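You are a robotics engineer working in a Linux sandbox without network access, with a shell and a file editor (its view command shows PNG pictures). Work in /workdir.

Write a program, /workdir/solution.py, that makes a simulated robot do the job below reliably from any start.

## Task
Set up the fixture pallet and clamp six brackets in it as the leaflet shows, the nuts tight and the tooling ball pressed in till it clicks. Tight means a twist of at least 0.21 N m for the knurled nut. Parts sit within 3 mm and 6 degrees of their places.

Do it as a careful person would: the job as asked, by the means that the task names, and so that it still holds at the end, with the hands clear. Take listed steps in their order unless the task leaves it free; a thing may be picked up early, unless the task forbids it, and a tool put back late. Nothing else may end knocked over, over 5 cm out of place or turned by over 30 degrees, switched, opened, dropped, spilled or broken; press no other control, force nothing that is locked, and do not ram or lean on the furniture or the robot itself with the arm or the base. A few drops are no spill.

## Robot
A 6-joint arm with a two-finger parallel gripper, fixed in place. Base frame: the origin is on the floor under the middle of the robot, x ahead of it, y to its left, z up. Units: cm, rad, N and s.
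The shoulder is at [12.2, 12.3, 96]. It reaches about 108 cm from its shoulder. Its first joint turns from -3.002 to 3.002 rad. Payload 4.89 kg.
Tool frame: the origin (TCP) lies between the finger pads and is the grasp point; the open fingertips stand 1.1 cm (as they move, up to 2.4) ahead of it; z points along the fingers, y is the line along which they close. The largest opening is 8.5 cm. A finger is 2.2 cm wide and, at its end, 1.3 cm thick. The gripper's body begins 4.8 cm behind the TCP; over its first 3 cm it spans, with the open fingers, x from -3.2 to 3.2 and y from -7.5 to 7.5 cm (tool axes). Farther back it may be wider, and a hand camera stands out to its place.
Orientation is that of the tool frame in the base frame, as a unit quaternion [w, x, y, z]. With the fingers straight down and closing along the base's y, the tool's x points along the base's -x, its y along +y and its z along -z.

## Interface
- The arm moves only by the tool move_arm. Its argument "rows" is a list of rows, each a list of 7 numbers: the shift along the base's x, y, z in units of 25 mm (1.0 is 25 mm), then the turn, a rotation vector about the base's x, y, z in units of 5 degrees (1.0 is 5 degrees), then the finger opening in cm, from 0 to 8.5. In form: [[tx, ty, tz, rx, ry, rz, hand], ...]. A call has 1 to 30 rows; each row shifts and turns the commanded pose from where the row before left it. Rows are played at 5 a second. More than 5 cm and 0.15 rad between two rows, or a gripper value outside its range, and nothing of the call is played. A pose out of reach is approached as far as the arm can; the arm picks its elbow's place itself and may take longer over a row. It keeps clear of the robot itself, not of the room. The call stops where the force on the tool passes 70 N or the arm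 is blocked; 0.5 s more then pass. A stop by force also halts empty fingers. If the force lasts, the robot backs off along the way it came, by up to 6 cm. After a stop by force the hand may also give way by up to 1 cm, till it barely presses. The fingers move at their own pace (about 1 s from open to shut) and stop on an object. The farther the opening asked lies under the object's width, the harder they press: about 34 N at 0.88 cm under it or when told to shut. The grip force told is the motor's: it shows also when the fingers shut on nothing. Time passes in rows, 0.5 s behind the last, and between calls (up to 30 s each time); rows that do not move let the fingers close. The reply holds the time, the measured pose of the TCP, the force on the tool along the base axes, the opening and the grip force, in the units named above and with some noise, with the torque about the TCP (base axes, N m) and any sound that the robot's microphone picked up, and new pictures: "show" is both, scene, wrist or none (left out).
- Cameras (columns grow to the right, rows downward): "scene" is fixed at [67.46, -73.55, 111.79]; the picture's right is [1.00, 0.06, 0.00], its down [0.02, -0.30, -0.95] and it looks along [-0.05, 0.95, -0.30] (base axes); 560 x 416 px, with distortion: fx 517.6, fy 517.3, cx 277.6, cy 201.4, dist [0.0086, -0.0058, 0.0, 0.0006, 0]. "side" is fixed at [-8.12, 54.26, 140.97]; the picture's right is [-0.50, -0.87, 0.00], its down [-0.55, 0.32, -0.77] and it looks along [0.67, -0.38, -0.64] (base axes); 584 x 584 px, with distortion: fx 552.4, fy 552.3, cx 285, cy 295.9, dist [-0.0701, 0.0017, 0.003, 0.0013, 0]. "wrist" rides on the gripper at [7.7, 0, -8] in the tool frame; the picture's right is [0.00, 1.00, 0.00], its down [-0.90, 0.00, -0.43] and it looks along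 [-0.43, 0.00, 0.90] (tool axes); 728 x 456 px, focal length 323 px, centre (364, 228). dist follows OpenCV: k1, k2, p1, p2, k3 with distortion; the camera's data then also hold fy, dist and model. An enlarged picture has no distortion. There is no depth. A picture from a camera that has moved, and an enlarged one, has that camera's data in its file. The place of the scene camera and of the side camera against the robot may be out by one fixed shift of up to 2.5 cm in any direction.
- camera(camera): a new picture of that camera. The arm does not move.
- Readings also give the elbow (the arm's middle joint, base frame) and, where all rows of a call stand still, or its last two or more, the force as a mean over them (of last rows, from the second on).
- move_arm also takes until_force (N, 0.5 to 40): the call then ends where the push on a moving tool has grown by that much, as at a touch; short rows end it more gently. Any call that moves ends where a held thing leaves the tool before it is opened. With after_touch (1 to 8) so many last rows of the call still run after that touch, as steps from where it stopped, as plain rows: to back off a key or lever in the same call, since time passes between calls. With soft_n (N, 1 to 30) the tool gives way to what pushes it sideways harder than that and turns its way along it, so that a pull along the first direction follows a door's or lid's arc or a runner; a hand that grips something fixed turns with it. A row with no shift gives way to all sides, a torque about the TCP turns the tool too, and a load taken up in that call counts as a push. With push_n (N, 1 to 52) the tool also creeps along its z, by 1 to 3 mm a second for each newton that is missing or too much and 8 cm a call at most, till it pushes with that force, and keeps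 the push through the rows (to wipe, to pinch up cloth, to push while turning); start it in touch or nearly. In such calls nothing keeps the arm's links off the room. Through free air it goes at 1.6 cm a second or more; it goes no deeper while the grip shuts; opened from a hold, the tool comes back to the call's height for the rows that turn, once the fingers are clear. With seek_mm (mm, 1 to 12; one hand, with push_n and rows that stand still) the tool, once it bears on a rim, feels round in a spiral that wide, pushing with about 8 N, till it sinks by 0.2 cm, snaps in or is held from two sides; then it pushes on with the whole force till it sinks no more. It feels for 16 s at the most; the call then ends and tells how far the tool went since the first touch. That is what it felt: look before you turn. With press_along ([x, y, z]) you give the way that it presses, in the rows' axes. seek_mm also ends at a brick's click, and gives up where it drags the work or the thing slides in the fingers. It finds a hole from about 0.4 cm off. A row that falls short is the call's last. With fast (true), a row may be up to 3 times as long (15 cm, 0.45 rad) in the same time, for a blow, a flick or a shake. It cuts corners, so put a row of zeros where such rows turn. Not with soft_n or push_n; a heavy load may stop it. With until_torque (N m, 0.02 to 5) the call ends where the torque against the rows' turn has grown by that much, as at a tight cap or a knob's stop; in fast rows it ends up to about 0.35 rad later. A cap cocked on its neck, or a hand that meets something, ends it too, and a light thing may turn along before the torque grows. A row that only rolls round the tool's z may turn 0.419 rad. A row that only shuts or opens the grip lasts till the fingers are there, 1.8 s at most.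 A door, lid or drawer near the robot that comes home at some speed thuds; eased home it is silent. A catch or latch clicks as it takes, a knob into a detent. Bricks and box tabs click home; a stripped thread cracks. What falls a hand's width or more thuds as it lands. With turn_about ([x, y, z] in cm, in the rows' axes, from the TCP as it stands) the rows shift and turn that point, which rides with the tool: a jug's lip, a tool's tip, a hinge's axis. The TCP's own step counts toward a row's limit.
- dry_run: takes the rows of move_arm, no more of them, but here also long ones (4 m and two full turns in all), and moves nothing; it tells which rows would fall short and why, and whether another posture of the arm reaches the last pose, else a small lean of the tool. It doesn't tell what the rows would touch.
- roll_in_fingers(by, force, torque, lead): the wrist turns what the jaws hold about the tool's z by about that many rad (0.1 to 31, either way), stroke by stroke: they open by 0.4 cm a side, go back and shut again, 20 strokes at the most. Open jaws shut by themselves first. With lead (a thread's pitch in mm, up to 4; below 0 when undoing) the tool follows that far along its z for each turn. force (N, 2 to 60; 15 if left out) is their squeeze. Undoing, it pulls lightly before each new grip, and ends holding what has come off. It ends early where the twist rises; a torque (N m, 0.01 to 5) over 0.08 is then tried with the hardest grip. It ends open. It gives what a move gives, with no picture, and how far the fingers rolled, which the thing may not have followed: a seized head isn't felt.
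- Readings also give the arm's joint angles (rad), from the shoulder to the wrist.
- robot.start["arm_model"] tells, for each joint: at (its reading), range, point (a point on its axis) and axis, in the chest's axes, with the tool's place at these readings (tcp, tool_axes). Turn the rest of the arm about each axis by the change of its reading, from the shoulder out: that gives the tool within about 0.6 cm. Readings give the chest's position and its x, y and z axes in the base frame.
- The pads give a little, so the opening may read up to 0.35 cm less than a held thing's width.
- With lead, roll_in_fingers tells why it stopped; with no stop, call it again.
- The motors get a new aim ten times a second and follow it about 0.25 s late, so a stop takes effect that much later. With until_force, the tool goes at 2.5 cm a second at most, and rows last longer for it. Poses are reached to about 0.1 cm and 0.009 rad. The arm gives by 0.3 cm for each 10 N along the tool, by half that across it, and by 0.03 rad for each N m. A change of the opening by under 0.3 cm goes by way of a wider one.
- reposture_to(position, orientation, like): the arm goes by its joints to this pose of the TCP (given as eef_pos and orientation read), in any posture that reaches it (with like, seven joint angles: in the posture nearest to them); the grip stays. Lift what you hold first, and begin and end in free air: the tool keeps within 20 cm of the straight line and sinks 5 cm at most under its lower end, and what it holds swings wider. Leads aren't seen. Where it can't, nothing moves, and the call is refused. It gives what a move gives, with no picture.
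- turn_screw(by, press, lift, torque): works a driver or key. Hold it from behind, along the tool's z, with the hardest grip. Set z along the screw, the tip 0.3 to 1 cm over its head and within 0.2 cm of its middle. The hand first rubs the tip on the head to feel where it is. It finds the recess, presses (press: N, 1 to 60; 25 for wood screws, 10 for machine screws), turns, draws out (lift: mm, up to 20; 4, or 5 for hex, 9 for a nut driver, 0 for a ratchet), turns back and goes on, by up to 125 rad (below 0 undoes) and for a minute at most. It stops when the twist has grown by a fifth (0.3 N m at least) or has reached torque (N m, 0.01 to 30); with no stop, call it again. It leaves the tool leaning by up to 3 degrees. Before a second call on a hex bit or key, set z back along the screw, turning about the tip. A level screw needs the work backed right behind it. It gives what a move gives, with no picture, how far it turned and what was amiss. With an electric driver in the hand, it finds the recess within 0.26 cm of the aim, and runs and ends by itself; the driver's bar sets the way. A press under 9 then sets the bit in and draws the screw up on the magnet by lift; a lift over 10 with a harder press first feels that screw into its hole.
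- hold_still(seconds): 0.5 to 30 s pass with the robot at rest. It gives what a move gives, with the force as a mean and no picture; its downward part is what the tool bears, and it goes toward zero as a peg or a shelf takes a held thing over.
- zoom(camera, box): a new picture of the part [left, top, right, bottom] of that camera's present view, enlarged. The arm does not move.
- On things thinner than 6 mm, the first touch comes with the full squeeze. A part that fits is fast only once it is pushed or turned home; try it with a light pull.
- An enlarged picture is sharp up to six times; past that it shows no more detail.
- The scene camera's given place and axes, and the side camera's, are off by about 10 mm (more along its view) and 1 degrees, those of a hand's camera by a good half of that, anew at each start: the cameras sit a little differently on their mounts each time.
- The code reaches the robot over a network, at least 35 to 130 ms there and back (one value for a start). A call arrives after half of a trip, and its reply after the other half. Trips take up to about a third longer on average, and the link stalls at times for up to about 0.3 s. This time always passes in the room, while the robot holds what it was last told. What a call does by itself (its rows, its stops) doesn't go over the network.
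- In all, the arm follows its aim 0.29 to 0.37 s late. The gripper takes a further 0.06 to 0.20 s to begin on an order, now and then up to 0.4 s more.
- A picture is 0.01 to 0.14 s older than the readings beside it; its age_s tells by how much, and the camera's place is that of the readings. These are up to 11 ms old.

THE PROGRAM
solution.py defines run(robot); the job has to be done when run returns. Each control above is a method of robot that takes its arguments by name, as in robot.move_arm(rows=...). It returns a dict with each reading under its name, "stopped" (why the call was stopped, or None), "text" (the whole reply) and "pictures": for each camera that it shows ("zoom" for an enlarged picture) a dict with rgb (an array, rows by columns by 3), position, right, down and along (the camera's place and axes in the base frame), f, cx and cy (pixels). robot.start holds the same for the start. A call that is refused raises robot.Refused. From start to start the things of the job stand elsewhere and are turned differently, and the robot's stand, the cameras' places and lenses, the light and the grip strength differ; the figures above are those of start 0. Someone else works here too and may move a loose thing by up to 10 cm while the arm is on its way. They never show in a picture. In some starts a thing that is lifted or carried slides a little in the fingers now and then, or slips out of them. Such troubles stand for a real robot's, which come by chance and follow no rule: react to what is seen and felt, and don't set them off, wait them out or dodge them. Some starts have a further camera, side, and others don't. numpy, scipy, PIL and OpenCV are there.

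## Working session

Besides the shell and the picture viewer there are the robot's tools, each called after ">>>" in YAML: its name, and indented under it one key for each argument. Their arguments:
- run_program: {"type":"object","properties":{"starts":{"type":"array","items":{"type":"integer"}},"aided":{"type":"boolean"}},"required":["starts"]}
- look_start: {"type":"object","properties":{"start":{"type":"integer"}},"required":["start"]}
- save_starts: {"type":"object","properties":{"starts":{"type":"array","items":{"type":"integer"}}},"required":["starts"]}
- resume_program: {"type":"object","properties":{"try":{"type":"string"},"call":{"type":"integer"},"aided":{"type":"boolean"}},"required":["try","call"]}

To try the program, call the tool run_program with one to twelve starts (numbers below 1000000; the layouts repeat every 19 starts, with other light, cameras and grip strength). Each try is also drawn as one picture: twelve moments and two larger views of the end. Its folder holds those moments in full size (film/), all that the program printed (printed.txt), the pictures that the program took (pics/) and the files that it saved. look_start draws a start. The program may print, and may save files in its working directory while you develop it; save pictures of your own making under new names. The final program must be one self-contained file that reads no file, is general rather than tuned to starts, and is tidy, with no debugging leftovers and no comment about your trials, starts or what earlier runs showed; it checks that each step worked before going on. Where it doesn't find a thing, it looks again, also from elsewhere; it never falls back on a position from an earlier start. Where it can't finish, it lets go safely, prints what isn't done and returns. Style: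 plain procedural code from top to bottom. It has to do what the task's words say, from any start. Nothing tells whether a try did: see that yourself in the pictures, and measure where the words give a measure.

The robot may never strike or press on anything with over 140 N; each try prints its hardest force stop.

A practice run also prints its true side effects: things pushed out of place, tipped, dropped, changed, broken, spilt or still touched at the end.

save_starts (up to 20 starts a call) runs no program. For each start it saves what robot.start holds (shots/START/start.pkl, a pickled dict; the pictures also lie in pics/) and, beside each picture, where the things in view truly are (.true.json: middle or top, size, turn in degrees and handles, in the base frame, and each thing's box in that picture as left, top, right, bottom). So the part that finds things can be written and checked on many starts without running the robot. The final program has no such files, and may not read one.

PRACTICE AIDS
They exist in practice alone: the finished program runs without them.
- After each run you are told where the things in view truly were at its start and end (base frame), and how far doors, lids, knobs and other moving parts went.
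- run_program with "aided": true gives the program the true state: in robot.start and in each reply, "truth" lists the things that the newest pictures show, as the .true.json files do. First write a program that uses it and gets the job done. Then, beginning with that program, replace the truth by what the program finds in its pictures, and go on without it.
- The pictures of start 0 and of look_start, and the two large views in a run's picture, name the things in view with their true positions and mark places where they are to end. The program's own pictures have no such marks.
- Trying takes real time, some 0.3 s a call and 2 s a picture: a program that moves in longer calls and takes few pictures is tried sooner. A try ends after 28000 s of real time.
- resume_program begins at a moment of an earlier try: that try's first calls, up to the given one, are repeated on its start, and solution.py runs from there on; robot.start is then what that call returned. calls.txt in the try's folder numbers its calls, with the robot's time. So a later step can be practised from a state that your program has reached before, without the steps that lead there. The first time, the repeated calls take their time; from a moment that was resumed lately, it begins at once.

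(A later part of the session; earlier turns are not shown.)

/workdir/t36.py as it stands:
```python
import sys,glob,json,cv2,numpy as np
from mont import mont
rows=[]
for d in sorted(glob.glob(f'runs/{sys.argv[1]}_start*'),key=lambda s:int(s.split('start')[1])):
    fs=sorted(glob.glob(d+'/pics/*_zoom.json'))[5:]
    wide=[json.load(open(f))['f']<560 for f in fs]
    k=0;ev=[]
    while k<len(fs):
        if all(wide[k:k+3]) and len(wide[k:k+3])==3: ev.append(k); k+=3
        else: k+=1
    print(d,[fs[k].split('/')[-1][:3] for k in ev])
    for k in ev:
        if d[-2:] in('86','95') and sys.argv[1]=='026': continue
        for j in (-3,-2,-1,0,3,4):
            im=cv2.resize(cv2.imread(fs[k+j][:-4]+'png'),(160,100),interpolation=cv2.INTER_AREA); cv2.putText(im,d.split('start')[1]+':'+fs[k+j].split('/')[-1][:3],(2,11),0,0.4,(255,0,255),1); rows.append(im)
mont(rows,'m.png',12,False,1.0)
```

>>> run_program:
  starts: [122,123,124,125,126,127,128,129,130,131,132,133]

```text
start 122: the program ran to its end; ended at 1352 s after 620 calls; force stops 0; side effects: none; picture: runs/030_start122/film.png
truly, at the start (base frame, cm): twin nest middle [50.4, 55.6, 75.7], turned -133.0 degrees; pallet bracket middle [21.7, 62.2, 75.8], turned -107.0 degrees; pallet bracket middle [41.3, 63.7, 75.8], turned -27.0 degrees; strap clamp middle [77.3, 15.0, 74.6], turned 139.0 degrees; thick washer middle [68.9, 13.8, 76.0], turned -45.0 degrees; twin nest middle [64.1, 33.9, 75.7], turned 42.0 degrees; pallet bracket middle [39.2, 19.4, 75.8], turned -132.0 degrees; pallet bracket middle [26.3, 34.6, 75.8], turned 15.0 degrees; strap clamp middle [81.5, 1.8, 74.6], turned 99.0 degrees; thick washer middle [72.5, 10.3, 76.0], turned -45.0 degrees; twin nest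 middle [66.6, 21.8, 75.7], turned 130.0 degrees; pallet bracket middle [36.6, 55.7, 76.2], turned 29.0 degrees; pallet bracket middle [24.2, 46.1, 76.2], turned 136.0 degrees; strap clamp middle [68.2, -3.8, 74.6], turned -132.0 degrees; thick washer middle [76.0, 6.7, 76.0], turned -45.0 degrees; knurled nut middle [63.0, 1.9, 74.9], turned 175.0 degrees
truly, at the end (base frame, cm): twin nest middle [47.6, 24.3, 77.9], turned 135.0 degrees; pallet bracket middle [39.1, 32.7, 78.8], turned -45.0 degrees; pallet bracket middle [49.3, 22.6, 78.8], turned -45.0 degrees; strap clamp middle [40.7, 31.0, 80.6], turned 135.0 degrees; thick washer middle [40.8, 31.1, 81.5], turned 14.0 degrees; twin nest middle [40.8, 31.0, 77.9], turned 135.0 degrees; pallet bracket middle [52.7, 19.1, 78.8], turned -45.0 degrees; pallet bracket middle [42.4, 29.4, 78.8], turned -45.0 degrees; strap clamp middle [54.4, 17.6, 80.6], turned 135.0 degrees; thick washer middle [47.6, 24.2, 81.5], turned 7.0 degrees; twin nest middle [54.4, 17.5, 77.9], turned 135.0 degrees; pallet bracket middle [56.0, 15.8, 78.8], turned -45.0 degrees; pallet bracket middle [45.8, 26.0, 78.8], turned -45.0 degrees; strap clamp middle [47.7, 24.2, 80.6], turned 135.0 degrees; thick washer middle [54.4, 17.4, 81.5], turned 9.0 degrees; knurled nut middle [40.8, 31.0, 82.7], turned 66.0 degrees
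All parts are fitted, tight and checked.

start 123: the program ran to its end; ended at 1338 s after 573 calls; force stops 0; side effects: none; picture: runs/030_start123/film.png
truly, at the start (base frame, cm): twin nest middle [59.0, 61.6, 75.7], turned 117.0 degrees; pallet bracket middle [37.5, 51.4, 76.2], turned 149.0 degrees; pallet bracket middle [28.3, 57.5, 75.8], turned 35.0 degrees; strap clamp middle [71.3, 10.0, 74.6], turned 45.0 degrees; thick washer middle [79.5, 17.3, 76.0], turned -45.0 degrees; twin nest middle [65.5, 43.8, 75.7], turned -146.0 degrees; pallet bracket middle [53.0, 70.7, 75.8], turned 150.0 degrees; pallet bracket middle [69.7, 53.2, 75.8], turned 51.0 degrees; strap clamp middle [75.9, 6.6, 74.6], turned 43.0 degrees; thick washer middle [83.0, 13.8, 76.0], turned -46.0 degrees; twin nest middle [75.3, 32.1, 75.7], turned -111.0 degrees; pallet bracket middle [45.3, 28.9, 75.8], turned -114.0 degrees; pallet bracket middle [46.9, 52.5, 76.2], turned -132.0 degrees; strap clamp middle [89.8, 32.2, 74.6], turned -101.0 degrees; thick washer middle [86.6, 10.3, 76.0], turned -45.0 degrees; knurled nut middle [97.0, 29.4, 74.9], turned -156.0 degrees
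truly, at the end (base frame, cm): twin nest middle [65.0, 21.0, 77.9], turned 135.0 degrees; pallet bracket middle [63.3, 22.6, 78.8], turned -45.0 degrees; pallet bracket middle [49.7, 36.3, 78.8], turned -45.0 degrees; strap clamp middle [65.0, 21.0, 80.6], turned -45.0 degrees; thick washer middle [58.2, 27.8, 81.5], turned 7.0 degrees; twin nest middle [58.2, 27.8, 77.9], turned 135.0 degrees; pallet bracket middle [59.9, 26.1, 78.8], turned -45.0 degrees; pallet bracket middle [53.1, 32.9, 78.8], turned -45.0 degrees; strap clamp middle [58.2, 27.9, 80.6], turned -45.0 degrees; thick washer middle [51.3, 34.6, 81.5], turned 5.0 degrees; twin nest middle [51.4, 34.6, 77.9], turned -45.0 degrees; pallet bracket middle [56.5, 29.5, 78.8], turned -45.0 degrees; pallet bracket middle [66.7, 19.3, 78.8], turned -45.0 degrees; strap clamp middle [51.4, 34.5, 80.6], turned 135.0 degrees; thick washer middle [65.0, 21.0, 81.5], turned 11.0 degrees; knurled nut middle [65.0, 21.0, 82.7], turned 73.0 degrees
All parts are fitted, tight and checked.

start 124: the program ran to its end; ended at 1299 s after 558 calls; force stops 0; side effects: none; picture: runs/030_start124/film.png
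truly, at the start (base frame, cm): twin nest middle [61.8, 40.7, 75.7], turned -41.0 degrees; pallet bracket middle [39.1, 47.3, 76.2], turned 69.0 degrees; pallet bracket middle [24.6, 47.0, 75.8], turned 148.0 degrees; strap clamp middle [47.8, 19.2, 74.6], turned 111.0 degrees; thick washer middle [79.5, 10.3, 76.0], turned -45.0 degrees; twin nest middle [67.9, 31.3, 75.7], turned 30.0 degrees; pallet bracket middle [27.9, 39.8, 75.8], turned -142.0 degrees; pallet bracket middle [57.7, 54.7, 75.8], turned 119.0 degrees; strap clamp middle [71.1, -4.3, 74.6], turned -46.0 degrees; thick washer middle [83.1, 6.7, 76.0], turned -45.0 degrees; twin nest middle [77.1, 24.0, 75.7], turned 20.0 degrees; pallet bracket middle [37.3, 29.0, 75.8], turned 33.0 degrees; pallet bracket middle [46.9, 48.0, 76.2], turned 41.0 degrees; strap clamp middle [88.0, -5.4, 74.6], turned -66.0 degrees; thick washer middle [86.6, 3.2, 76.0], turned -45.0 degrees; knurled nut middle [77.0, -0.7, 74.9], turned 24.0 degrees
truly, at the end (base frame, cm): twin nest middle [65.0, 14.0, 77.9], turned -45.0 degrees; pallet bracket middle [59.8, 19.0, 78.8], turned -45.0 degrees; pallet bracket middle [53.2, 25.9, 78.8], turned -45.0 degrees; strap clamp middle [58.2, 20.8, 80.6], turned 135.0 degrees; thick washer middle [58.2, 20.7, 81.5], turned 10.0 degrees; twin nest middle [51.4, 27.5, 77.9], turned -45.0 degrees; pallet bracket middle [49.8, 29.2, 78.8], turned -45.0 degrees; pallet bracket middle [56.5, 22.4, 78.8], turned -45.0 degrees; strap clamp middle [51.3, 27.5, 80.6], turned -45.0 degrees; thick washer middle [51.4, 27.5, 81.5], turned 8.0 degrees; twin nest middle [58.2, 20.7, 77.9], turned -45.0 degrees; pallet bracket middle [63.2, 15.7, 78.8], turned -45.0 degrees; pallet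 bracket middle [66.6, 12.3, 78.8], turned -45.0 degrees; strap clamp middle [64.9, 14.0, 80.6], turned -45.0 degrees; thick washer middle [65.0, 13.9, 81.5], turned -21.0 degrees; knurled nut middle [51.4, 27.5, 82.7], turned -88.0 degrees
All parts are fitted, tight and checked.

start 125: the program ran to its end; ended at 1390 s after 560 calls; force stops 0; side effects: none; picture: runs/030_start125/film.png
truly, at the start (base frame, cm): twin nest middle [58.8, 44.9, 75.7], turned -27.0 degrees; pallet bracket middle [21.3, 39.0, 75.8], turned 13.0 degrees; pallet bracket middle [34.9, 52.8, 76.2], turned -43.0 degrees; strap clamp middle [68.3, 25.9, 74.6], turned 45.0 degrees; thick washer middle [72.5, 10.3, 76.0], turned -45.0 degrees; twin nest middle [64.3, 34.3, 75.7], turned -45.0 degrees; pallet bracket middle [47.9, 60.2, 75.8], turned -163.0 degrees; pallet bracket middle [36.2, 66.0, 75.8], turned 72.0 degrees; strap clamp middle [70.6, -1.0, 74.6], turned 35.0 degrees; thick washer middle [76.0, 6.7, 76.0], turned -45.0 degrees; twin nest middle [81.0, 26.2, 75.7], turned -167.0 degrees; pallet bracket middle [26.7, 58.6, 75.8], turned 44.0 degrees; pallet bracket middle [37.3, 48.9, 76.2], turned -50.0 degrees; strap clamp middle [56.5, 3.1, 74.6], turned -39.0 degrees; thick washer middle [79.5, 3.2, 76.0], turned -45.0 degrees; knurled nut middle [94.3, 16.6, 74.9], turned -46.0 degrees
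truly, at the end (base frame, cm): twin nest middle [57.9, 13.9, 77.9], turned -45.0 degrees; pallet bracket middle [49.3, 22.4, 78.8], turned -45.0 degrees; pallet bracket middle [52.8, 19.0, 78.8], turned -45.0 degrees; strap clamp middle [44.3, 27.5, 80.6], turned -45.0 degrees; thick washer middle [44.3, 27.5, 81.5], turned 9.0 degrees; twin nest middle [44.3, 27.5, 77.9], turned -45.0 degrees; pallet bracket middle [59.6, 12.3, 78.8], turned -45.0 degrees; pallet bracket middle [42.6, 29.3, 78.8], turned -45.0 degrees; strap clamp middle [51.1, 20.8, 80.6], turned -45.0 degrees; thick washer middle [51.1, 20.7, 81.5], turned 9.0 degrees; twin nest middle [51.1, 20.7, 77.9], turned 135.0 degrees; pallet bracket middle [46.0, 25.8, 78.8], turned -45.0 degrees; pallet bracket middle [56.2, 15.6, 78.8], turned -45.0 degrees; strap clamp middle [57.8, 13.9, 80.6], turned -45.0 degrees; thick washer middle [57.9, 14.0, 81.5], turned 10.0 degrees; knurled nut middle [51.1, 20.7, 82.7], turned -173.0 degrees
All parts are fitted, tight and checked.

start 126: the program ran to its end; ended at 1421 s after 576 calls; force stops 0; side effects: none; picture: runs/030_start126/film.png
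truly, at the start (base frame, cm): twin nest middle [47.8, 48.1, 75.7], turned -42.0 degrees; pallet bracket middle [50.2, 63.4, 75.8], turned 20.0 degrees; pallet bracket middle [21.9, 50.2, 76.2], turned 5.0 degrees; strap clamp middle [54.8, 9.2, 74.6], turned -47.0 degrees; thick washer middle [65.4, 17.3, 76.0], turned -45.0 degrees; twin nest middle [55.1, 38.3, 75.7], turned 80.0 degrees; pallet bracket middle [16.3, 60.2, 75.8], turned -17.0 degrees; pallet bracket middle [23.2, 65.8, 75.8], turned -44.0 degrees; strap clamp middle [62.9, 6.4, 74.6], turned -124.0 degrees; thick washer middle [68.9, 13.8, 76.0], turned -45.0 degrees; twin nest middle [66.0, 32.0, 75.7], turned 140.0 degrees; pallet bracket middle [53.8, 54.9, 75.8], turned 32.0 degrees; pallet bracket middle [30.7, 69.7, 75.8], turned 47.0 degrees; strap clamp middle [77.7, 6.0, 74.6], turned -164.0 degrees; thick washer middle [72.5, 10.3, 76.0], turned -45.0 degrees; knurled nut middle [60.2, 47.3, 74.9], turned 79.0 degrees
truly, at the end (base frame, cm): twin nest middle [50.8, 21.0, 77.9], turned -45.0 degrees; pallet bracket middle [38.9, 32.9, 78.8], turned -45.0 degrees; pallet bracket middle [49.2, 22.7, 78.8], turned -46.0 degrees; strap clamp middle [37.2, 34.6, 80.6], turned -45.0 degrees; thick washer middle [50.8, 21.0, 81.5], turned 2.0 degrees; twin nest middle [44.0, 27.8, 77.9], turned -45.0 degrees; pallet bracket middle [45.7, 26.2, 78.8], turned -45.0 degrees; pallet bracket middle [35.6, 36.3, 78.8], turned -45.0 degrees; strap clamp middle [44.0, 27.9, 80.6], turned 135.0 degrees; thick washer middle [44.0, 27.8, 81.5], turned 8.0 degrees; twin nest middle [37.3, 34.6, 77.9], turned 135.0 degrees; pallet bracket middle [42.3, 29.5, 78.8], turned -45.0 degrees; pallet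 bracket middle [52.5, 19.4, 78.8], turned -45.0 degrees; strap clamp middle [50.9, 21.1, 80.6], turned 135.0 degrees; thick washer middle [37.2, 34.5, 81.5], turned 11.0 degrees; knurled nut middle [44.0, 27.8, 82.7], turned -76.0 degrees
All parts are fitted, tight and checked.

start 127: the program ran to its end; ended at 1248 s after 518 calls; force stops 0; side effects: none; picture: runs/030_start127/film.png
truly, at the start (base frame, cm): twin nest middle [70.1, 42.4, 75.7], turned 124.0 degrees; pallet bracket middle [36.5, 31.2, 75.8], turned 24.0 degrees; pallet bracket middle [48.1, 45.8, 76.2], turned 116.0 degrees; strap clamp middle [96.3, 7.3, 74.6], turned 97.0 degrees; thick washer middle [83.1, 6.7, 76.0], turned -45.0 degrees; twin nest middle [62.6, 34.0, 75.7], turned -138.0 degrees; pallet bracket middle [44.0, 36.4, 76.2], turned -123.0 degrees; pallet bracket middle [38.3, 55.4, 75.8], turned 158.0 degrees; strap clamp middle [80.7, -5.0, 74.6], turned 31.0 degrees; thick washer middle [86.6, 3.2, 76.0], turned -45.0 degrees; twin nest middle [84.0, 24.2, 75.7], turned -108.0 degrees; pallet bracket middle [70.4, 24.1, 75.8], turned -168.0 degrees; pallet bracket middle [53.4, 56.2, 75.8], turned 21.0 degrees; strap clamp middle [85.1, -9.6, 74.6], turned 43.0 degrees; thick washer middle [90.2, -0.2, 76.0], turned -36.0 degrees; knurled nut middle [75.9, 34.8, 74.9], turned 31.0 degrees
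truly, at the end (base frame, cm): twin nest middle [61.7, 17.2, 77.9], turned 135.0 degrees; pallet bracket middle [70.2, 8.7, 78.8], turned -45.0 degrees; pallet bracket middle [60.1, 18.9, 78.8], turned -45.0 degrees; strap clamp middle [54.9, 24.0, 80.6], turned 135.0 degrees; thick washer middle [54.9, 24.0, 81.5], turned 8.0 degrees; twin nest middle [68.5, 10.4, 77.9], turned 135.0 degrees; pallet bracket middle [63.5, 15.5, 78.8], turned -45.0 degrees; pallet bracket middle [53.3, 25.7, 78.8], turned -45.0 degrees; strap clamp middle [61.7, 17.2, 80.6], turned -45.0 degrees; thick washer middle [61.7, 17.2, 81.5], turned 7.0 degrees; twin nest middle [55.0, 24.0, 77.9], turned -45.0 degrees; pallet bracket middle [56.7, 22.3, 78.8], turned -45.0 degrees; pallet bracket middle [66.8, 12.2, 78.8], turned -45.0 degrees; strap clamp middle [68.6, 10.4, 80.6], turned -45.0 degrees; thick washer middle [68.5, 10.4, 81.5], turned 23.0 degrees; knurled nut middle [61.7, 17.2, 82.7], turned -92.0 degrees
All parts are fitted, tight and checked.

start 128: the program ran to its end; ended at 1324 s after 577 calls; force stops 0; side effects: none; picture: runs/030_start128/film.png
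truly, at the start (base frame, cm): twin nest middle [50.4, 35.3, 75.7], turned -37.0 degrees; pallet bracket middle [30.8, 24.3, 75.8], turned 176.0 degrees; pallet bracket middle [23.3, 55.1, 75.8], turned -54.0 degrees; strap clamp middle [61.2, 1.8, 74.6], turned -58.0 degrees; thick washer middle [68.9, 6.7, 76.0], turned -45.0 degrees; twin nest middle [64.9, 30.3, 75.7], turned 29.0 degrees; pallet bracket middle [14.3, 43.9, 75.8], turned -3.0 degrees; pallet bracket middle [55.3, 45.1, 75.8], turned 98.0 degrees; strap clamp middle [67.2, -6.8, 74.6], turned 28.0 degrees; thick washer middle [72.5, 3.3, 76.0], turned -44.0 degrees; twin nest middle [74.3, 18.1, 75.7], turned 153.0 degrees; pallet bracket middle [23.2, 31.5, 75.8], turned -132.0 degrees; pallet bracket middle [44.9, 51.0, 75.8], turned -126.0 degrees; strap clamp middle [81.4, 4.4, 74.6], turned 146.0 degrees; thick washer middle [77.5, -1.7, 75.1], turned -50.0 degrees; knurled nut middle [53.2, 1.1, 74.9], turned -39.0 degrees
truly, at the end (base frame, cm): twin nest middle [40.8, 23.9, 77.9], turned -45.0 degrees; pallet bracket middle [45.9, 18.9, 78.8], turned -45.0 degrees; pallet bracket middle [39.1, 25.6, 78.8], turned -45.0 degrees; strap clamp middle [40.8, 23.9, 80.6], turned -45.0 degrees; thick washer middle [47.6, 17.2, 81.5], turned 9.0 degrees; twin nest middle [54.4, 10.4, 77.9], turned -45.0 degrees; pallet bracket middle [42.4, 22.2, 78.8], turned -45.0 degrees; pallet bracket middle [52.7, 12.1, 78.8], turned -45.0 degrees; strap clamp middle [47.6, 17.1, 80.6], turned -45.0 degrees; thick washer middle [40.8, 24.0, 81.5], turned 7.0 degrees; twin nest middle [47.6, 17.2, 77.9], turned 135.0 degrees; pallet bracket middle [56.1, 8.8, 78.8], turned -45.0 degrees; pallet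 bracket middle [49.3, 15.5, 78.8], turned -45.0 degrees; strap clamp middle [54.3, 10.5, 80.6], turned 135.0 degrees; thick washer middle [54.3, 10.4, 81.5], turned 10.0 degrees; knurled nut middle [47.6, 17.2, 82.7], turned 148.0 degrees
All parts are fitted, tight and checked.

start 129: the program ran to its end; ended at 1881 s after 807 calls; force stops 0; side effects: none; picture: runs/030_start129/film.png
truly, at the start (base frame, cm): twin nest middle [64.9, 51.8, 75.7], turned 62.0 degrees; pallet bracket middle [40.6, 55.5, 76.2], turned 17.0 degrees; pallet bracket middle [35.3, 63.3, 75.8], turned -19.0 degrees; strap clamp middle [83.0, 4.5, 74.6], turned 10.0 degrees; thick washer middle [83.1, 20.9, 76.0], turned -45.0 degrees; twin nest middle [77.1, 48.0, 75.7], turned -43.0 degrees; pallet bracket middle [52.0, 78.9, 75.8], turned -79.0 degrees; pallet bracket middle [58.8, 66.5, 75.8], turned -87.0 degrees; strap clamp middle [73.5, 12.2, 74.6], turned 115.0 degrees; thick washer middle [86.6, 17.3, 76.0], turned -45.0 degrees; twin nest middle [85.9, 33.8, 75.7], turned -49.0 degrees; pallet bracket middle [47.6, 62.3, 76.2], turned 4.0 degrees; pallet bracket middle [38.3, 41.7, 75.8], turned -126.0 degrees; strap clamp middle [91.1, 22.9, 74.6], turned 148.0 degrees; thick washer middle [90.2, 13.8, 76.0], turned -45.0 degrees; knurled nut middle [107.6, 30.1, 74.9], turned -40.0 degrees
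truly, at the end (base frame, cm): twin nest middle [54.9, 38.1, 77.9], turned 135.0 degrees; pallet bracket middle [56.7, 36.4, 78.8], turned -45.0 degrees; pallet bracket middle [60.1, 33.0, 78.8], turned -45.0 degrees; strap clamp middle [54.9, 38.2, 80.6], turned -45.0 degrees; thick washer middle [61.7, 31.3, 81.5], turned 10.0 degrees; twin nest middle [61.8, 31.3, 77.9], turned -45.0 degrees; pallet bracket middle [63.5, 29.7, 78.8], turned -45.0 degrees; pallet bracket middle [53.3, 39.8, 78.8], turned -45.0 degrees; strap clamp middle [61.7, 31.4, 80.6], turned 135.0 degrees; thick washer middle [68.5, 24.6, 81.5], turned 12.0 degrees; twin nest middle [68.5, 24.6, 77.9], turned -45.0 degrees; pallet bracket middle [66.8, 26.3, 78.8], turned -45.0 degrees; pallet bracket middle [70.2, 22.9, 78.8], turned -45.0 degrees; strap clamp middle [68.6, 24.6, 80.6], turned 135.0 degrees; thick washer middle [55.0, 38.1, 81.5], turned 9.0 degrees; knurled nut middle [68.5, 24.6, 82.7], turned -92.0 degrees
All parts are fitted, tight and checked.

start 130: the program ran to its end; ended at 1548 s after 621 calls; force stops 0; side effects: none; picture: runs/030_start130/film.png
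truly, at the start (base frame, cm): twin nest middle [58.8, 43.2, 75.7], turned -15.0 degrees; pallet bracket middle [41.5, 19.1, 75.8], turned -106.0 degrees; pallet bracket middle [32.0, 63.8, 75.8], turned -25.0 degrees; strap clamp middle [63.4, 4.4, 74.6], turned 38.0 degrees; thick washer middle [72.5, 10.3, 76.0], turned -45.0 degrees; twin nest middle [63.2, 29.5, 75.7], turned -146.0 degrees; pallet bracket middle [30.1, 43.8, 76.2], turned 9.0 degrees; pallet bracket middle [50.6, 53.2, 75.8], turned -58.0 degrees; strap clamp middle [67.0, -2.0, 74.6], turned 49.0 degrees; thick washer middle [76.0, 6.7, 76.0], turned -45.0 degrees; twin nest middle [76.0, 20.6, 75.7], turned 25.0 degrees; pallet bracket middle [40.0, 47.4, 76.2], turned 82.0 degrees; pallet bracket middle [29.2, 30.8, 75.8], turned -115.0 degrees; strap clamp middle [73.5, -7.5, 74.6], turned 52.0 degrees; thick washer middle [79.5, 3.2, 76.0], turned -45.0 degrees; knurled nut middle [89.3, 21.2, 74.9], turned -132.0 degrees
truly, at the end (base frame, cm): twin nest middle [51.1, 20.7, 77.9], turned -46.0 degrees; pallet bracket middle [49.5, 22.5, 78.8], turned -45.0 degrees; pallet bracket middle [42.7, 29.2, 78.8], turned -45.0 degrees; strap clamp middle [57.9, 13.9, 80.6], turned -45.0 degrees; thick washer middle [44.3, 27.4, 81.5], turned 8.0 degrees; twin nest middle [57.9, 13.9, 77.9], turned 135.0 degrees; pallet bracket middle [56.2, 15.6, 78.8], turned -45.0 degrees; pallet bracket middle [46.0, 25.8, 78.8], turned -45.0 degrees; strap clamp middle [44.3, 27.5, 80.6], turned -45.0 degrees; thick washer middle [51.1, 20.7, 81.5], turned 8.0 degrees; twin nest middle [44.4, 27.5, 77.9], turned -45.0 degrees; pallet bracket middle [52.8, 19.0, 78.8], turned -46.0 degrees; pallet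 bracket middle [59.6, 12.2, 78.8], turned -45.0 degrees; strap clamp middle [51.1, 20.8, 80.6], turned 135.0 degrees; thick washer middle [57.9, 13.9, 81.5], turned 9.0 degrees; knurled nut middle [51.1, 20.7, 82.7], turned 68.0 degrees
All parts are fitted, tight and checked.

start 131: the program ran to its end; ended at 1323 s after 569 calls; force stops 0; side effects: none; picture: runs/030_start131/film.png
truly, at the start (base frame, cm): twin nest middle [61.4, 55.6, 75.7], turned 15.0 degrees; pallet bracket middle [33.9, 56.6, 76.2], turned 39.0 degrees; pallet bracket middle [61.0, 70.2, 75.8], turned -48.0 degrees; strap clamp middle [69.2, 12.5, 74.6], turned 57.0 degrees; thick washer middle [76.0, 20.9, 76.0], turned -45.0 degrees; twin nest middle [68.9, 45.6, 75.7], turned -46.0 degrees; pallet bracket middle [22.1, 52.0, 75.8], turned -112.0 degrees; pallet bracket middle [39.3, 36.1, 75.8], turned 31.0 degrees; strap clamp middle [74.0, 2.5, 74.6], turned 44.0 degrees; thick washer middle [79.5, 17.3, 76.0], turned -45.0 degrees; twin nest middle [74.3, 33.5, 75.7], turned -98.0 degrees; pallet bracket middle [39.0, 48.7, 76.2], turned -42.0 degrees; pallet bracket middle [42.0, 57.3, 76.2], turned 98.0 degrees; strap clamp middle [84.6, 4.4, 74.6], turned -152.0 degrees; thick washer middle [83.1, 13.8, 76.0], turned -45.0 degrees; knurled nut middle [78.9, 7.5, 74.9], turned 115.0 degrees
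truly, at the end (base frame, cm): twin nest middle [61.5, 24.5, 77.9], turned -45.0 degrees; pallet bracket middle [59.8, 26.2, 78.8], turned -45.0 degrees; pallet bracket middle [46.2, 39.9, 78.8], turned -45.0 degrees; strap clamp middle [54.7, 31.4, 80.6], turned -45.0 degrees; thick washer middle [54.7, 31.4, 81.5], turned 3.0 degrees; twin nest middle [54.7, 31.4, 77.9], turned -45.0 degrees; pallet bracket middle [63.2, 22.8, 78.8], turned -45.0 degrees; pallet bracket middle [53.0, 33.1, 78.8], turned -45.0 degrees; strap clamp middle [47.9, 38.2, 80.6], turned -45.0 degrees; thick washer middle [47.8, 38.1, 81.5], turned 12.0 degrees; twin nest middle [47.9, 38.2, 77.9], turned -45.0 degrees; pallet bracket middle [49.5, 36.5, 78.8], turned -45.0 degrees; pallet bracket middle [56.4, 29.7, 78.8], turned -45.0 degrees; strap clamp middle [61.5, 24.5, 80.6], turned -45.0 degrees; thick washer middle [61.4, 24.6, 81.5], turned 13.0 degrees; knurled nut middle [47.9, 38.1, 82.7], turned 3.0 degrees
All parts are fitted, tight and checked.

start 132: the program ran to its end; ended at 1523 s after 645 calls; force stops 0; side effects: none; picture: runs/030_start132/film.png
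truly, at the start (base frame, cm): twin nest middle [56.2, 36.4, 75.7], turned -163.0 degrees; pallet bracket middle [53.2, 52.7, 75.8], turned -89.0 degrees; pallet bracket middle [32.2, 54.0, 75.8], turned -85.0 degrees; strap clamp middle [84.4, 4.4, 74.6], turned -12.0 degrees; thick washer middle [72.5, 3.2, 76.0], turned -45.0 degrees; twin nest middle [62.0, 24.4, 75.7], turned 61.0 degrees; pallet bracket middle [21.4, 31.3, 75.8], turned 69.0 degrees; pallet bracket middle [33.2, 39.0, 76.2], turned 170.0 degrees; strap clamp middle [66.7, -4.2, 74.6], turned 31.0 degrees; thick washer middle [76.0, -0.3, 76.0], turned -45.0 degrees; twin nest middle [69.4, 14.7, 75.7], turned 140.0 degrees; pallet bracket middle [35.4, 31.0, 76.2], turned -42.0 degrees; pallet bracket middle [22.5, 46.2, 75.8], turned -65.0 degrees; strap clamp middle [71.8, -14.5, 74.6], turned -22.0 degrees; thick washer middle [79.6, -3.9, 76.0], turned -45.0 degrees; knurled nut middle [49.0, 5.2, 74.9], turned -29.0 degrees
truly, at the end (base frame, cm): twin nest middle [44.4, 20.5, 77.9], turned 135.0 degrees; pallet bracket middle [52.8, 12.0, 78.8], turned -45.0 degrees; pallet bracket middle [42.7, 22.2, 78.8], turned -45.0 degrees; strap clamp middle [51.1, 13.7, 80.6], turned -45.0 degrees; thick washer middle [44.3, 20.4, 81.5], turned 10.0 degrees; twin nest middle [57.9, 6.9, 77.9], turned -45.0 degrees; pallet bracket middle [59.7, 5.2, 78.8], turned -45.0 degrees; pallet bracket middle [56.2, 8.6, 78.8], turned -45.0 degrees; strap clamp middle [44.4, 20.4, 80.6], turned -45.0 degrees; thick washer middle [51.1, 13.6, 81.5], turned 8.0 degrees; twin nest middle [51.1, 13.7, 77.9], turned 135.0 degrees; pallet bracket middle [49.4, 15.4, 78.8], turned -45.0 degrees; pallet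 bracket middle [46.1, 18.8, 78.8], turned -45.0 degrees; strap clamp middle [57.9, 6.9, 80.6], turned -45.0 degrees; thick washer middle [57.9, 6.8, 81.5], turned 12.0 degrees; knurled nut middle [44.3, 20.4, 82.7], turned 164.0 degrees
All parts are fitted, tight and checked.

start 133: the program ran to its end; ended at 1481 s after 619 calls; force stops 0; side effects: none; picture: runs/030_start133/film.png
truly, at the start (base frame, cm): twin nest middle [58.6, 34.2, 75.7], turned 135.0 degrees; pallet bracket middle [29.7, 47.9, 75.8], turned 128.0 degrees; pallet bracket middle [33.3, 27.7, 76.2], turned 109.0 degrees; strap clamp middle [68.6, -12.5, 74.6], turned 57.0 degrees; thick washer middle [76.0, -0.4, 76.0], turned -45.0 degrees; twin nest middle [66.2, 21.0, 75.7], turned -26.0 degrees; pallet bracket middle [44.6, 31.9, 76.2], turned 158.0 degrees; pallet bracket middle [23.9, 40.2, 75.8], turned 111.0 degrees; strap clamp middle [86.5, -13.9, 74.6], turned -73.0 degrees; thick washer middle [79.5, -3.9, 76.0], turned -45.0 degrees; twin nest middle [80.3, 14.6, 75.7], turned 117.0 degrees; pallet bracket middle [48.2, 53.9, 75.8], turned 47.0 degrees; pallet bracket middle [50.1, 44.6, 75.8], turned 128.0 degrees; strap clamp middle [75.7, -18.5, 74.6], turned -165.0 degrees; thick washer middle [83.1, -7.4, 76.0], turned -45.0 degrees; knurled nut middle [59.4, -7.9, 74.9], turned 163.0 degrees
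truly, at the end (base frame, cm): twin nest middle [47.8, 16.9, 77.9], turned 135.0 degrees; pallet bracket middle [49.6, 15.2, 78.8], turned -45.0 degrees; pallet bracket middle [56.4, 8.5, 78.8], turned -45.0 degrees; strap clamp middle [47.8, 16.9, 80.6], turned -45.0 degrees; thick washer middle [47.9, 16.9, 81.5], turned 9.0 degrees; twin nest middle [61.5, 3.3, 77.9], turned -45.0 degrees; pallet bracket middle [59.8, 5.0, 78.8], turned -45.0 degrees; pallet bracket middle [46.2, 18.6, 78.8], turned -45.0 degrees; strap clamp middle [61.5, 3.4, 80.6], turned -45.0 degrees; thick washer middle [54.6, 10.1, 81.5], turned 13.0 degrees; twin nest middle [54.7, 10.1, 77.9], turned 135.0 degrees; pallet bracket middle [63.1, 1.6, 78.8], turned -45.0 degrees; pallet bracket middle [52.9, 11.8, 78.8], turned -45.0 degrees; strap clamp middle [54.6, 10.2, 80.6], turned 135.0 degrees; thick washer middle [61.4, 3.3, 81.5], turned 17.0 degrees; knurled nut middle [61.4, 3.3, 82.7], turned 11.0 degrees
All parts are fitted, tight and checked.
```

```bash
cd /workdir && cat mont.py | head -30; ls runs/030_start122 | head; ls runs/030_start122/pics | tail -4; mkdir -p /tmp/v30; python3 - <<'E'
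import cv2,glob,numpy as np
ims=[];balls=[]
for s in range(122,134):
    f=cv2.imread(f'runs/030_start{s}/film.png')
    c=f[600:830,760:1280].copy()
    cv2.putText(c,str(s),(5,20),0,0.7,(0,0,255),2)
    ims.append(c)
    z=sorted(glob.glob(f'runs/030_start{s}/pics/*zoom*.png')+glob.glob(f'runs/030_start{s}/pics/*zoom*.jpg'))
    b=cv2.resize(cv2.imread(z[-1]),(480,300)); cv2.putText(b,str(s),(5,20),0,0.7,(0,0,255),2)
    balls.append(b)
print(f.shape)
cv2.imwrite('/tmp/v30/ends.png',np.vstack([np.hstack(ims[i:i+3]) for i in range(0,12,3)]))
cv2.imwrite('/tmp/v30/balls.png',np.vstack([np.hstack(balls[i:i+3]) for i in range(0,12,3)]))
E
python3 t36.py 030
```

```text
import sys,cv2,numpy as np
def mont(files,out,cols,rot=False,scale=1.0,label=True):
    ims=[]
    for f in files:
        im=cv2.imread(f) if isinstance(f,str) else f
        if rot: im=np.ascontiguousarray(im[::-1,::-1])
        if scale!=1: im=cv2.resize(im,None,fx=scale,fy=scale,interpolation=cv2.INTER_AREA if scale<1 else cv2.INTER_CUBIC)
        if label and isinstance(f,str): cv2.putText(im,f.split('/')[-1][:-4],(3,14),0,0.5,(255,0,255),1)
        ims.append(im)
    H=max(i.shape[0] for i in ims); W=max(i.shape[1] for i in ims)
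    rows=-(-len(ims)//cols)
    o=np.zeros((H*rows,W*cols,3),np.uint8)
    for k,im in enumerate(ims): o[k//cols*H:k//cols*H+im.shape[0],k%cols*W:k%cols*W+im.shape[1]]=im
    cv2.imwrite(out,o)
if __name__=='__main__':
    a=sys.argv[1:]
    mont(a[4:],a[0],int(a[1]),a[2]=='r',float(a[3]))
calls.txt
film
film.png
pics
printed.txt
solution.py
664_zoom.json
664_zoom.png
672_zoom.json
672_zoom.png
(1000, 1280, 3)
runs/030_start122 []
runs/030_start123 []
runs/030_start124 []
runs/030_start125 []
runs/030_start126 ['139']
runs/030_start127 []
runs/030_start128 ['182']
runs/030_start129 ['083', '231', '309', '356']
runs/030_start130 ['230', '290']
runs/030_start131 []
runs/030_start132 ['151']
runs/030_start133 ['229']
```

View /tmp/v30/ends.png

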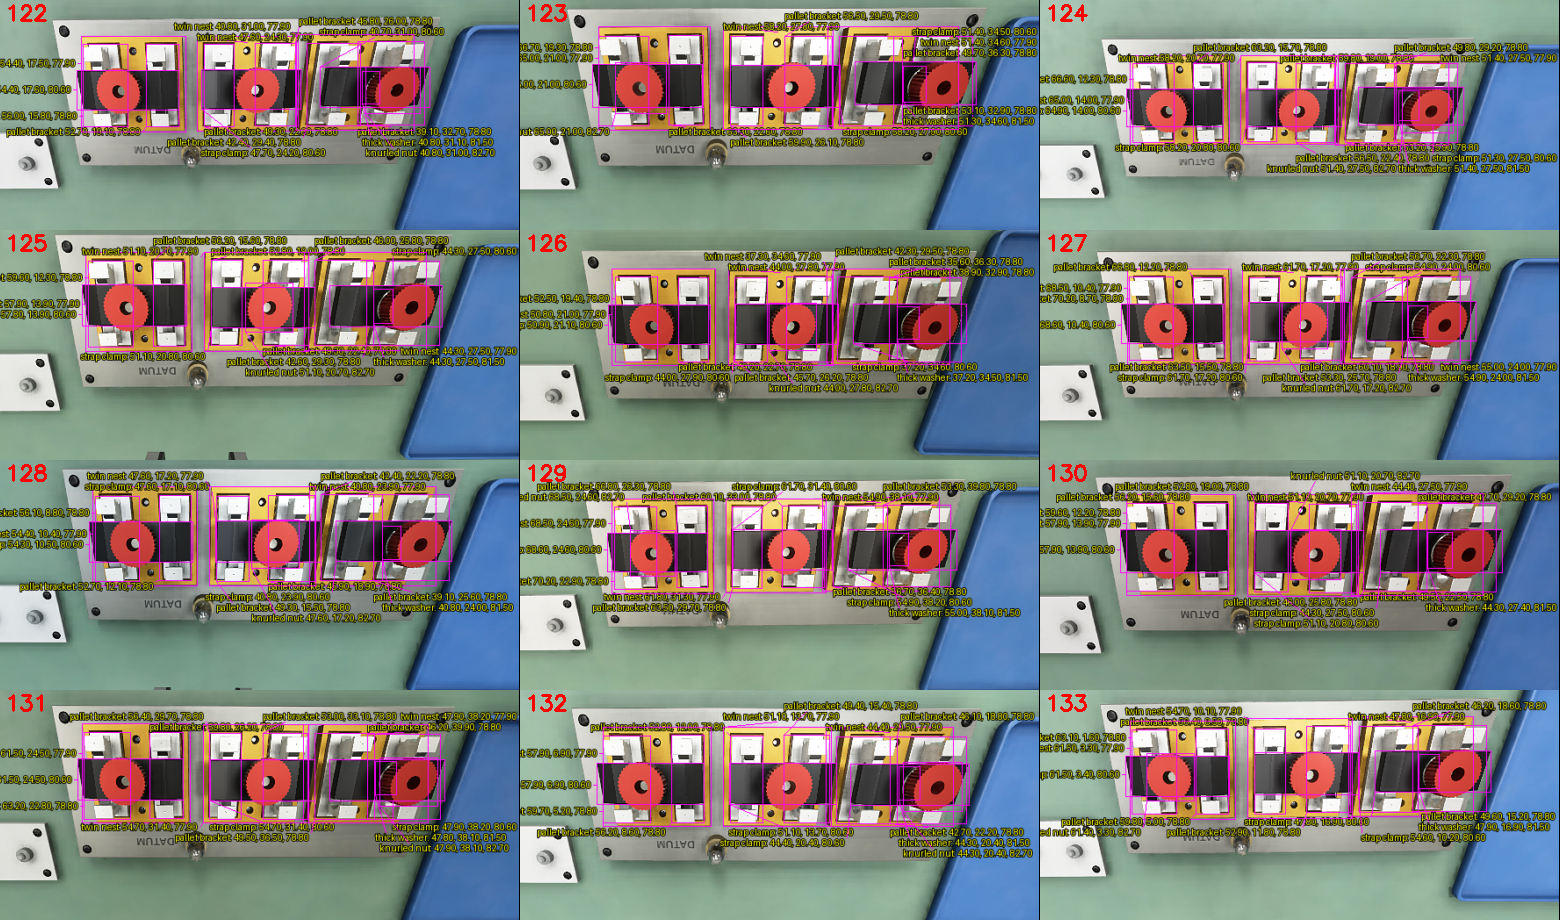

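View /tmp/v30/balls.png

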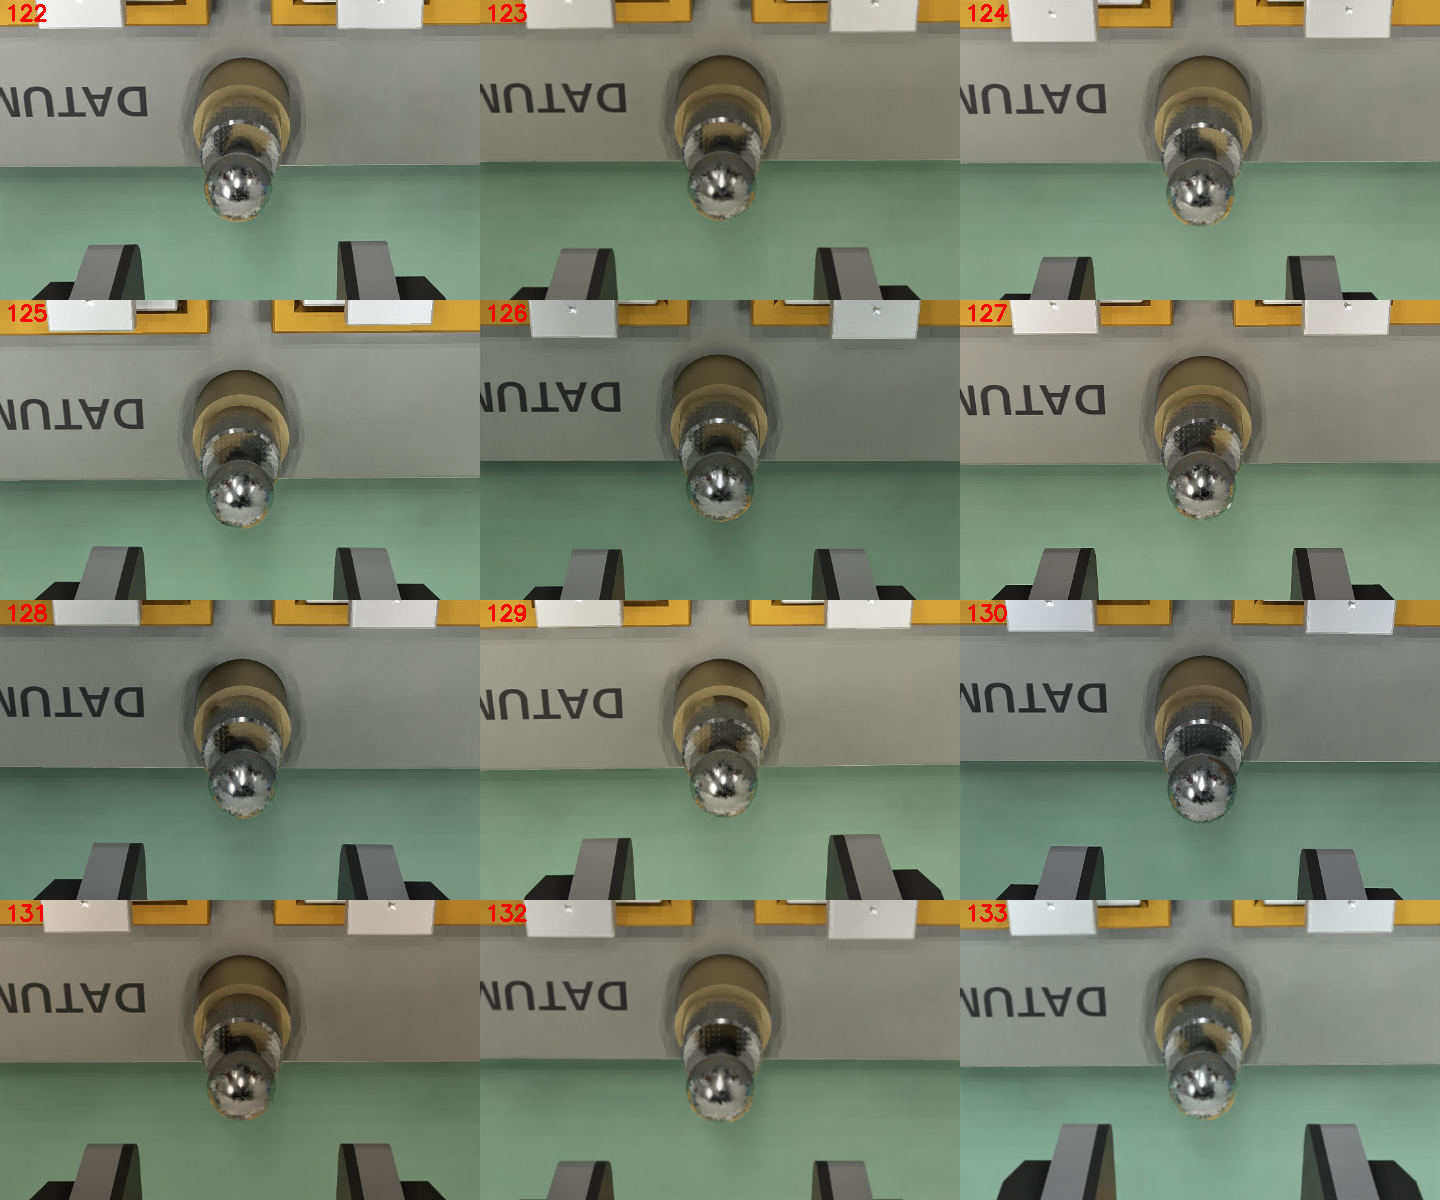

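```bash
cd /workdir && cat t35.py; cat t36.py; python3 - <<'E'
import cv2,glob,numpy as np,os
ev={126:[139],128:[182],129:[83,231,309,356],130:[230,290],132:[151],133:[229]}
rows=[]
for s,l in ev.items():
    files=sorted(glob.glob(f'runs/030_start{s}/pics/*zoom.png'))
    nums=[int(os.path.basename(f).split('_')[0]) for f in files]
    for n in l:
        i=min(range(len(nums)),key=lambda k:abs(nums[k]-n))
        ims=[]
        for k in (i-3,i-2,i-1,i,i+3,i+6):
            im=cv2.resize(cv2.imread(files[k]),(260,163),interpolation=cv2.INTER_AREA)
            cv2.putText(im,f'{s}:{nums[k]}',(3,14),0,0.5,(255,0,255),2); ims.append(im)
        rows.append(np.hstack(ims))
cv2.imwrite('/tmp/v30/h1.png',np.vstack(rows[:5]));cv2.imwrite('/tmp/v30/h2.png',np.vstack(rows[5:]))
E
head -30 runs/030_start122/calls.txt; grep -c roll_in runs/030_start1*/calls.txt
```

```text
import sys,glob,cv2,numpy as np
from mont import mont
d,a,b=sys.argv[1],int(sys.argv[2]),int(sys.argv[3])
fs=sorted(glob.glob(f'runs/{d}/pics/*_zoom.png'))[a:b]
ims=[]
for f in fs:
    im=cv2.imread(f); im=cv2.resize(im,(160,100),interpolation=cv2.INTER_AREA); cv2.putText(im,f.split('/')[-1][:3],(2,11),0,0.4,(255,0,255),1); ims.append(im)
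mont(ims,sys.argv[4],12,False,1.0)
import sys,glob,json,cv2,numpy as np
from mont import mont
rows=[]
for d in sorted(glob.glob(f'runs/{sys.argv[1]}_start*'),key=lambda s:int(s.split('start')[1])):
    fs=sorted(glob.glob(d+'/pics/*_zoom.json'))[5:]
    wide=[json.load(open(f))['f']<560 for f in fs]
    k=0;ev=[]
    while k<len(fs):
        if all(wide[k:k+3]) and len(wide[k:k+3])==3: ev.append(k); k+=3
        else: k+=1
    print(d,[fs[k].split('/')[-1][:3] for k in ev])
    for k in ev:
        if d[-2:] in('86','95') and sys.argv[1]=='026': continue
        for j in (-3,-2,-1,0,3,4):
            im=cv2.resize(cv2.imread(fs[k+j][:-4]+'png'),(160,100),interpolation=cv2.INTER_AREA); cv2.putText(im,d.split('start')[1]+':'+fs[k+j].split('/')[-1][:3],(2,11),0,0.4,(255,0,255),1); rows.append(im)
mont(rows,'m.png',12,False,1.0)
1 4.0 s move_arm
2 4.0 s camera
3 6.8 s move_arm
4 6.9 s zoom
5 10.6 s move_arm
6 10.6 s zoom
7 14.1 s move_arm
8 14.1 s zoom
9 17.4 s move_arm
10 17.4 s zoom
11 21.1 s move_arm
12 21.1 s zoom
13 23.4 s move_arm
14 27.0 s move_arm
15 27.9 s move_arm
16 28.0 s camera
17 30.5 s move_arm
18 30.5 s camera
19 33.0 s move_arm
20 33.1 s camera
21 35.4 s move_arm
22 35.5 s camera
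23 37.4 s move_arm
24 37.4 s camera
25 39.5 s move_arm
26 39.6 s camera
27 41.9 s move_arm
28 42.0 s camera
29 44.3 s move_arm
30 44.3 s camera
runs/030_start122/calls.txt:6
runs/030_start123/calls.txt:6
runs/030_start124/calls.txt:6
runs/030_start125/calls.txt:6
runs/030_start126/calls.txt:7
runs/030_start127/calls.txt:6
runs/030_start128/calls.txt:6
runs/030_start129/calls.txt:6
runs/030_start130/calls.txt:6
runs/030_start131/calls.txt:7
runs/030_start132/calls.txt:6
runs/030_start133/calls.txt:6
```

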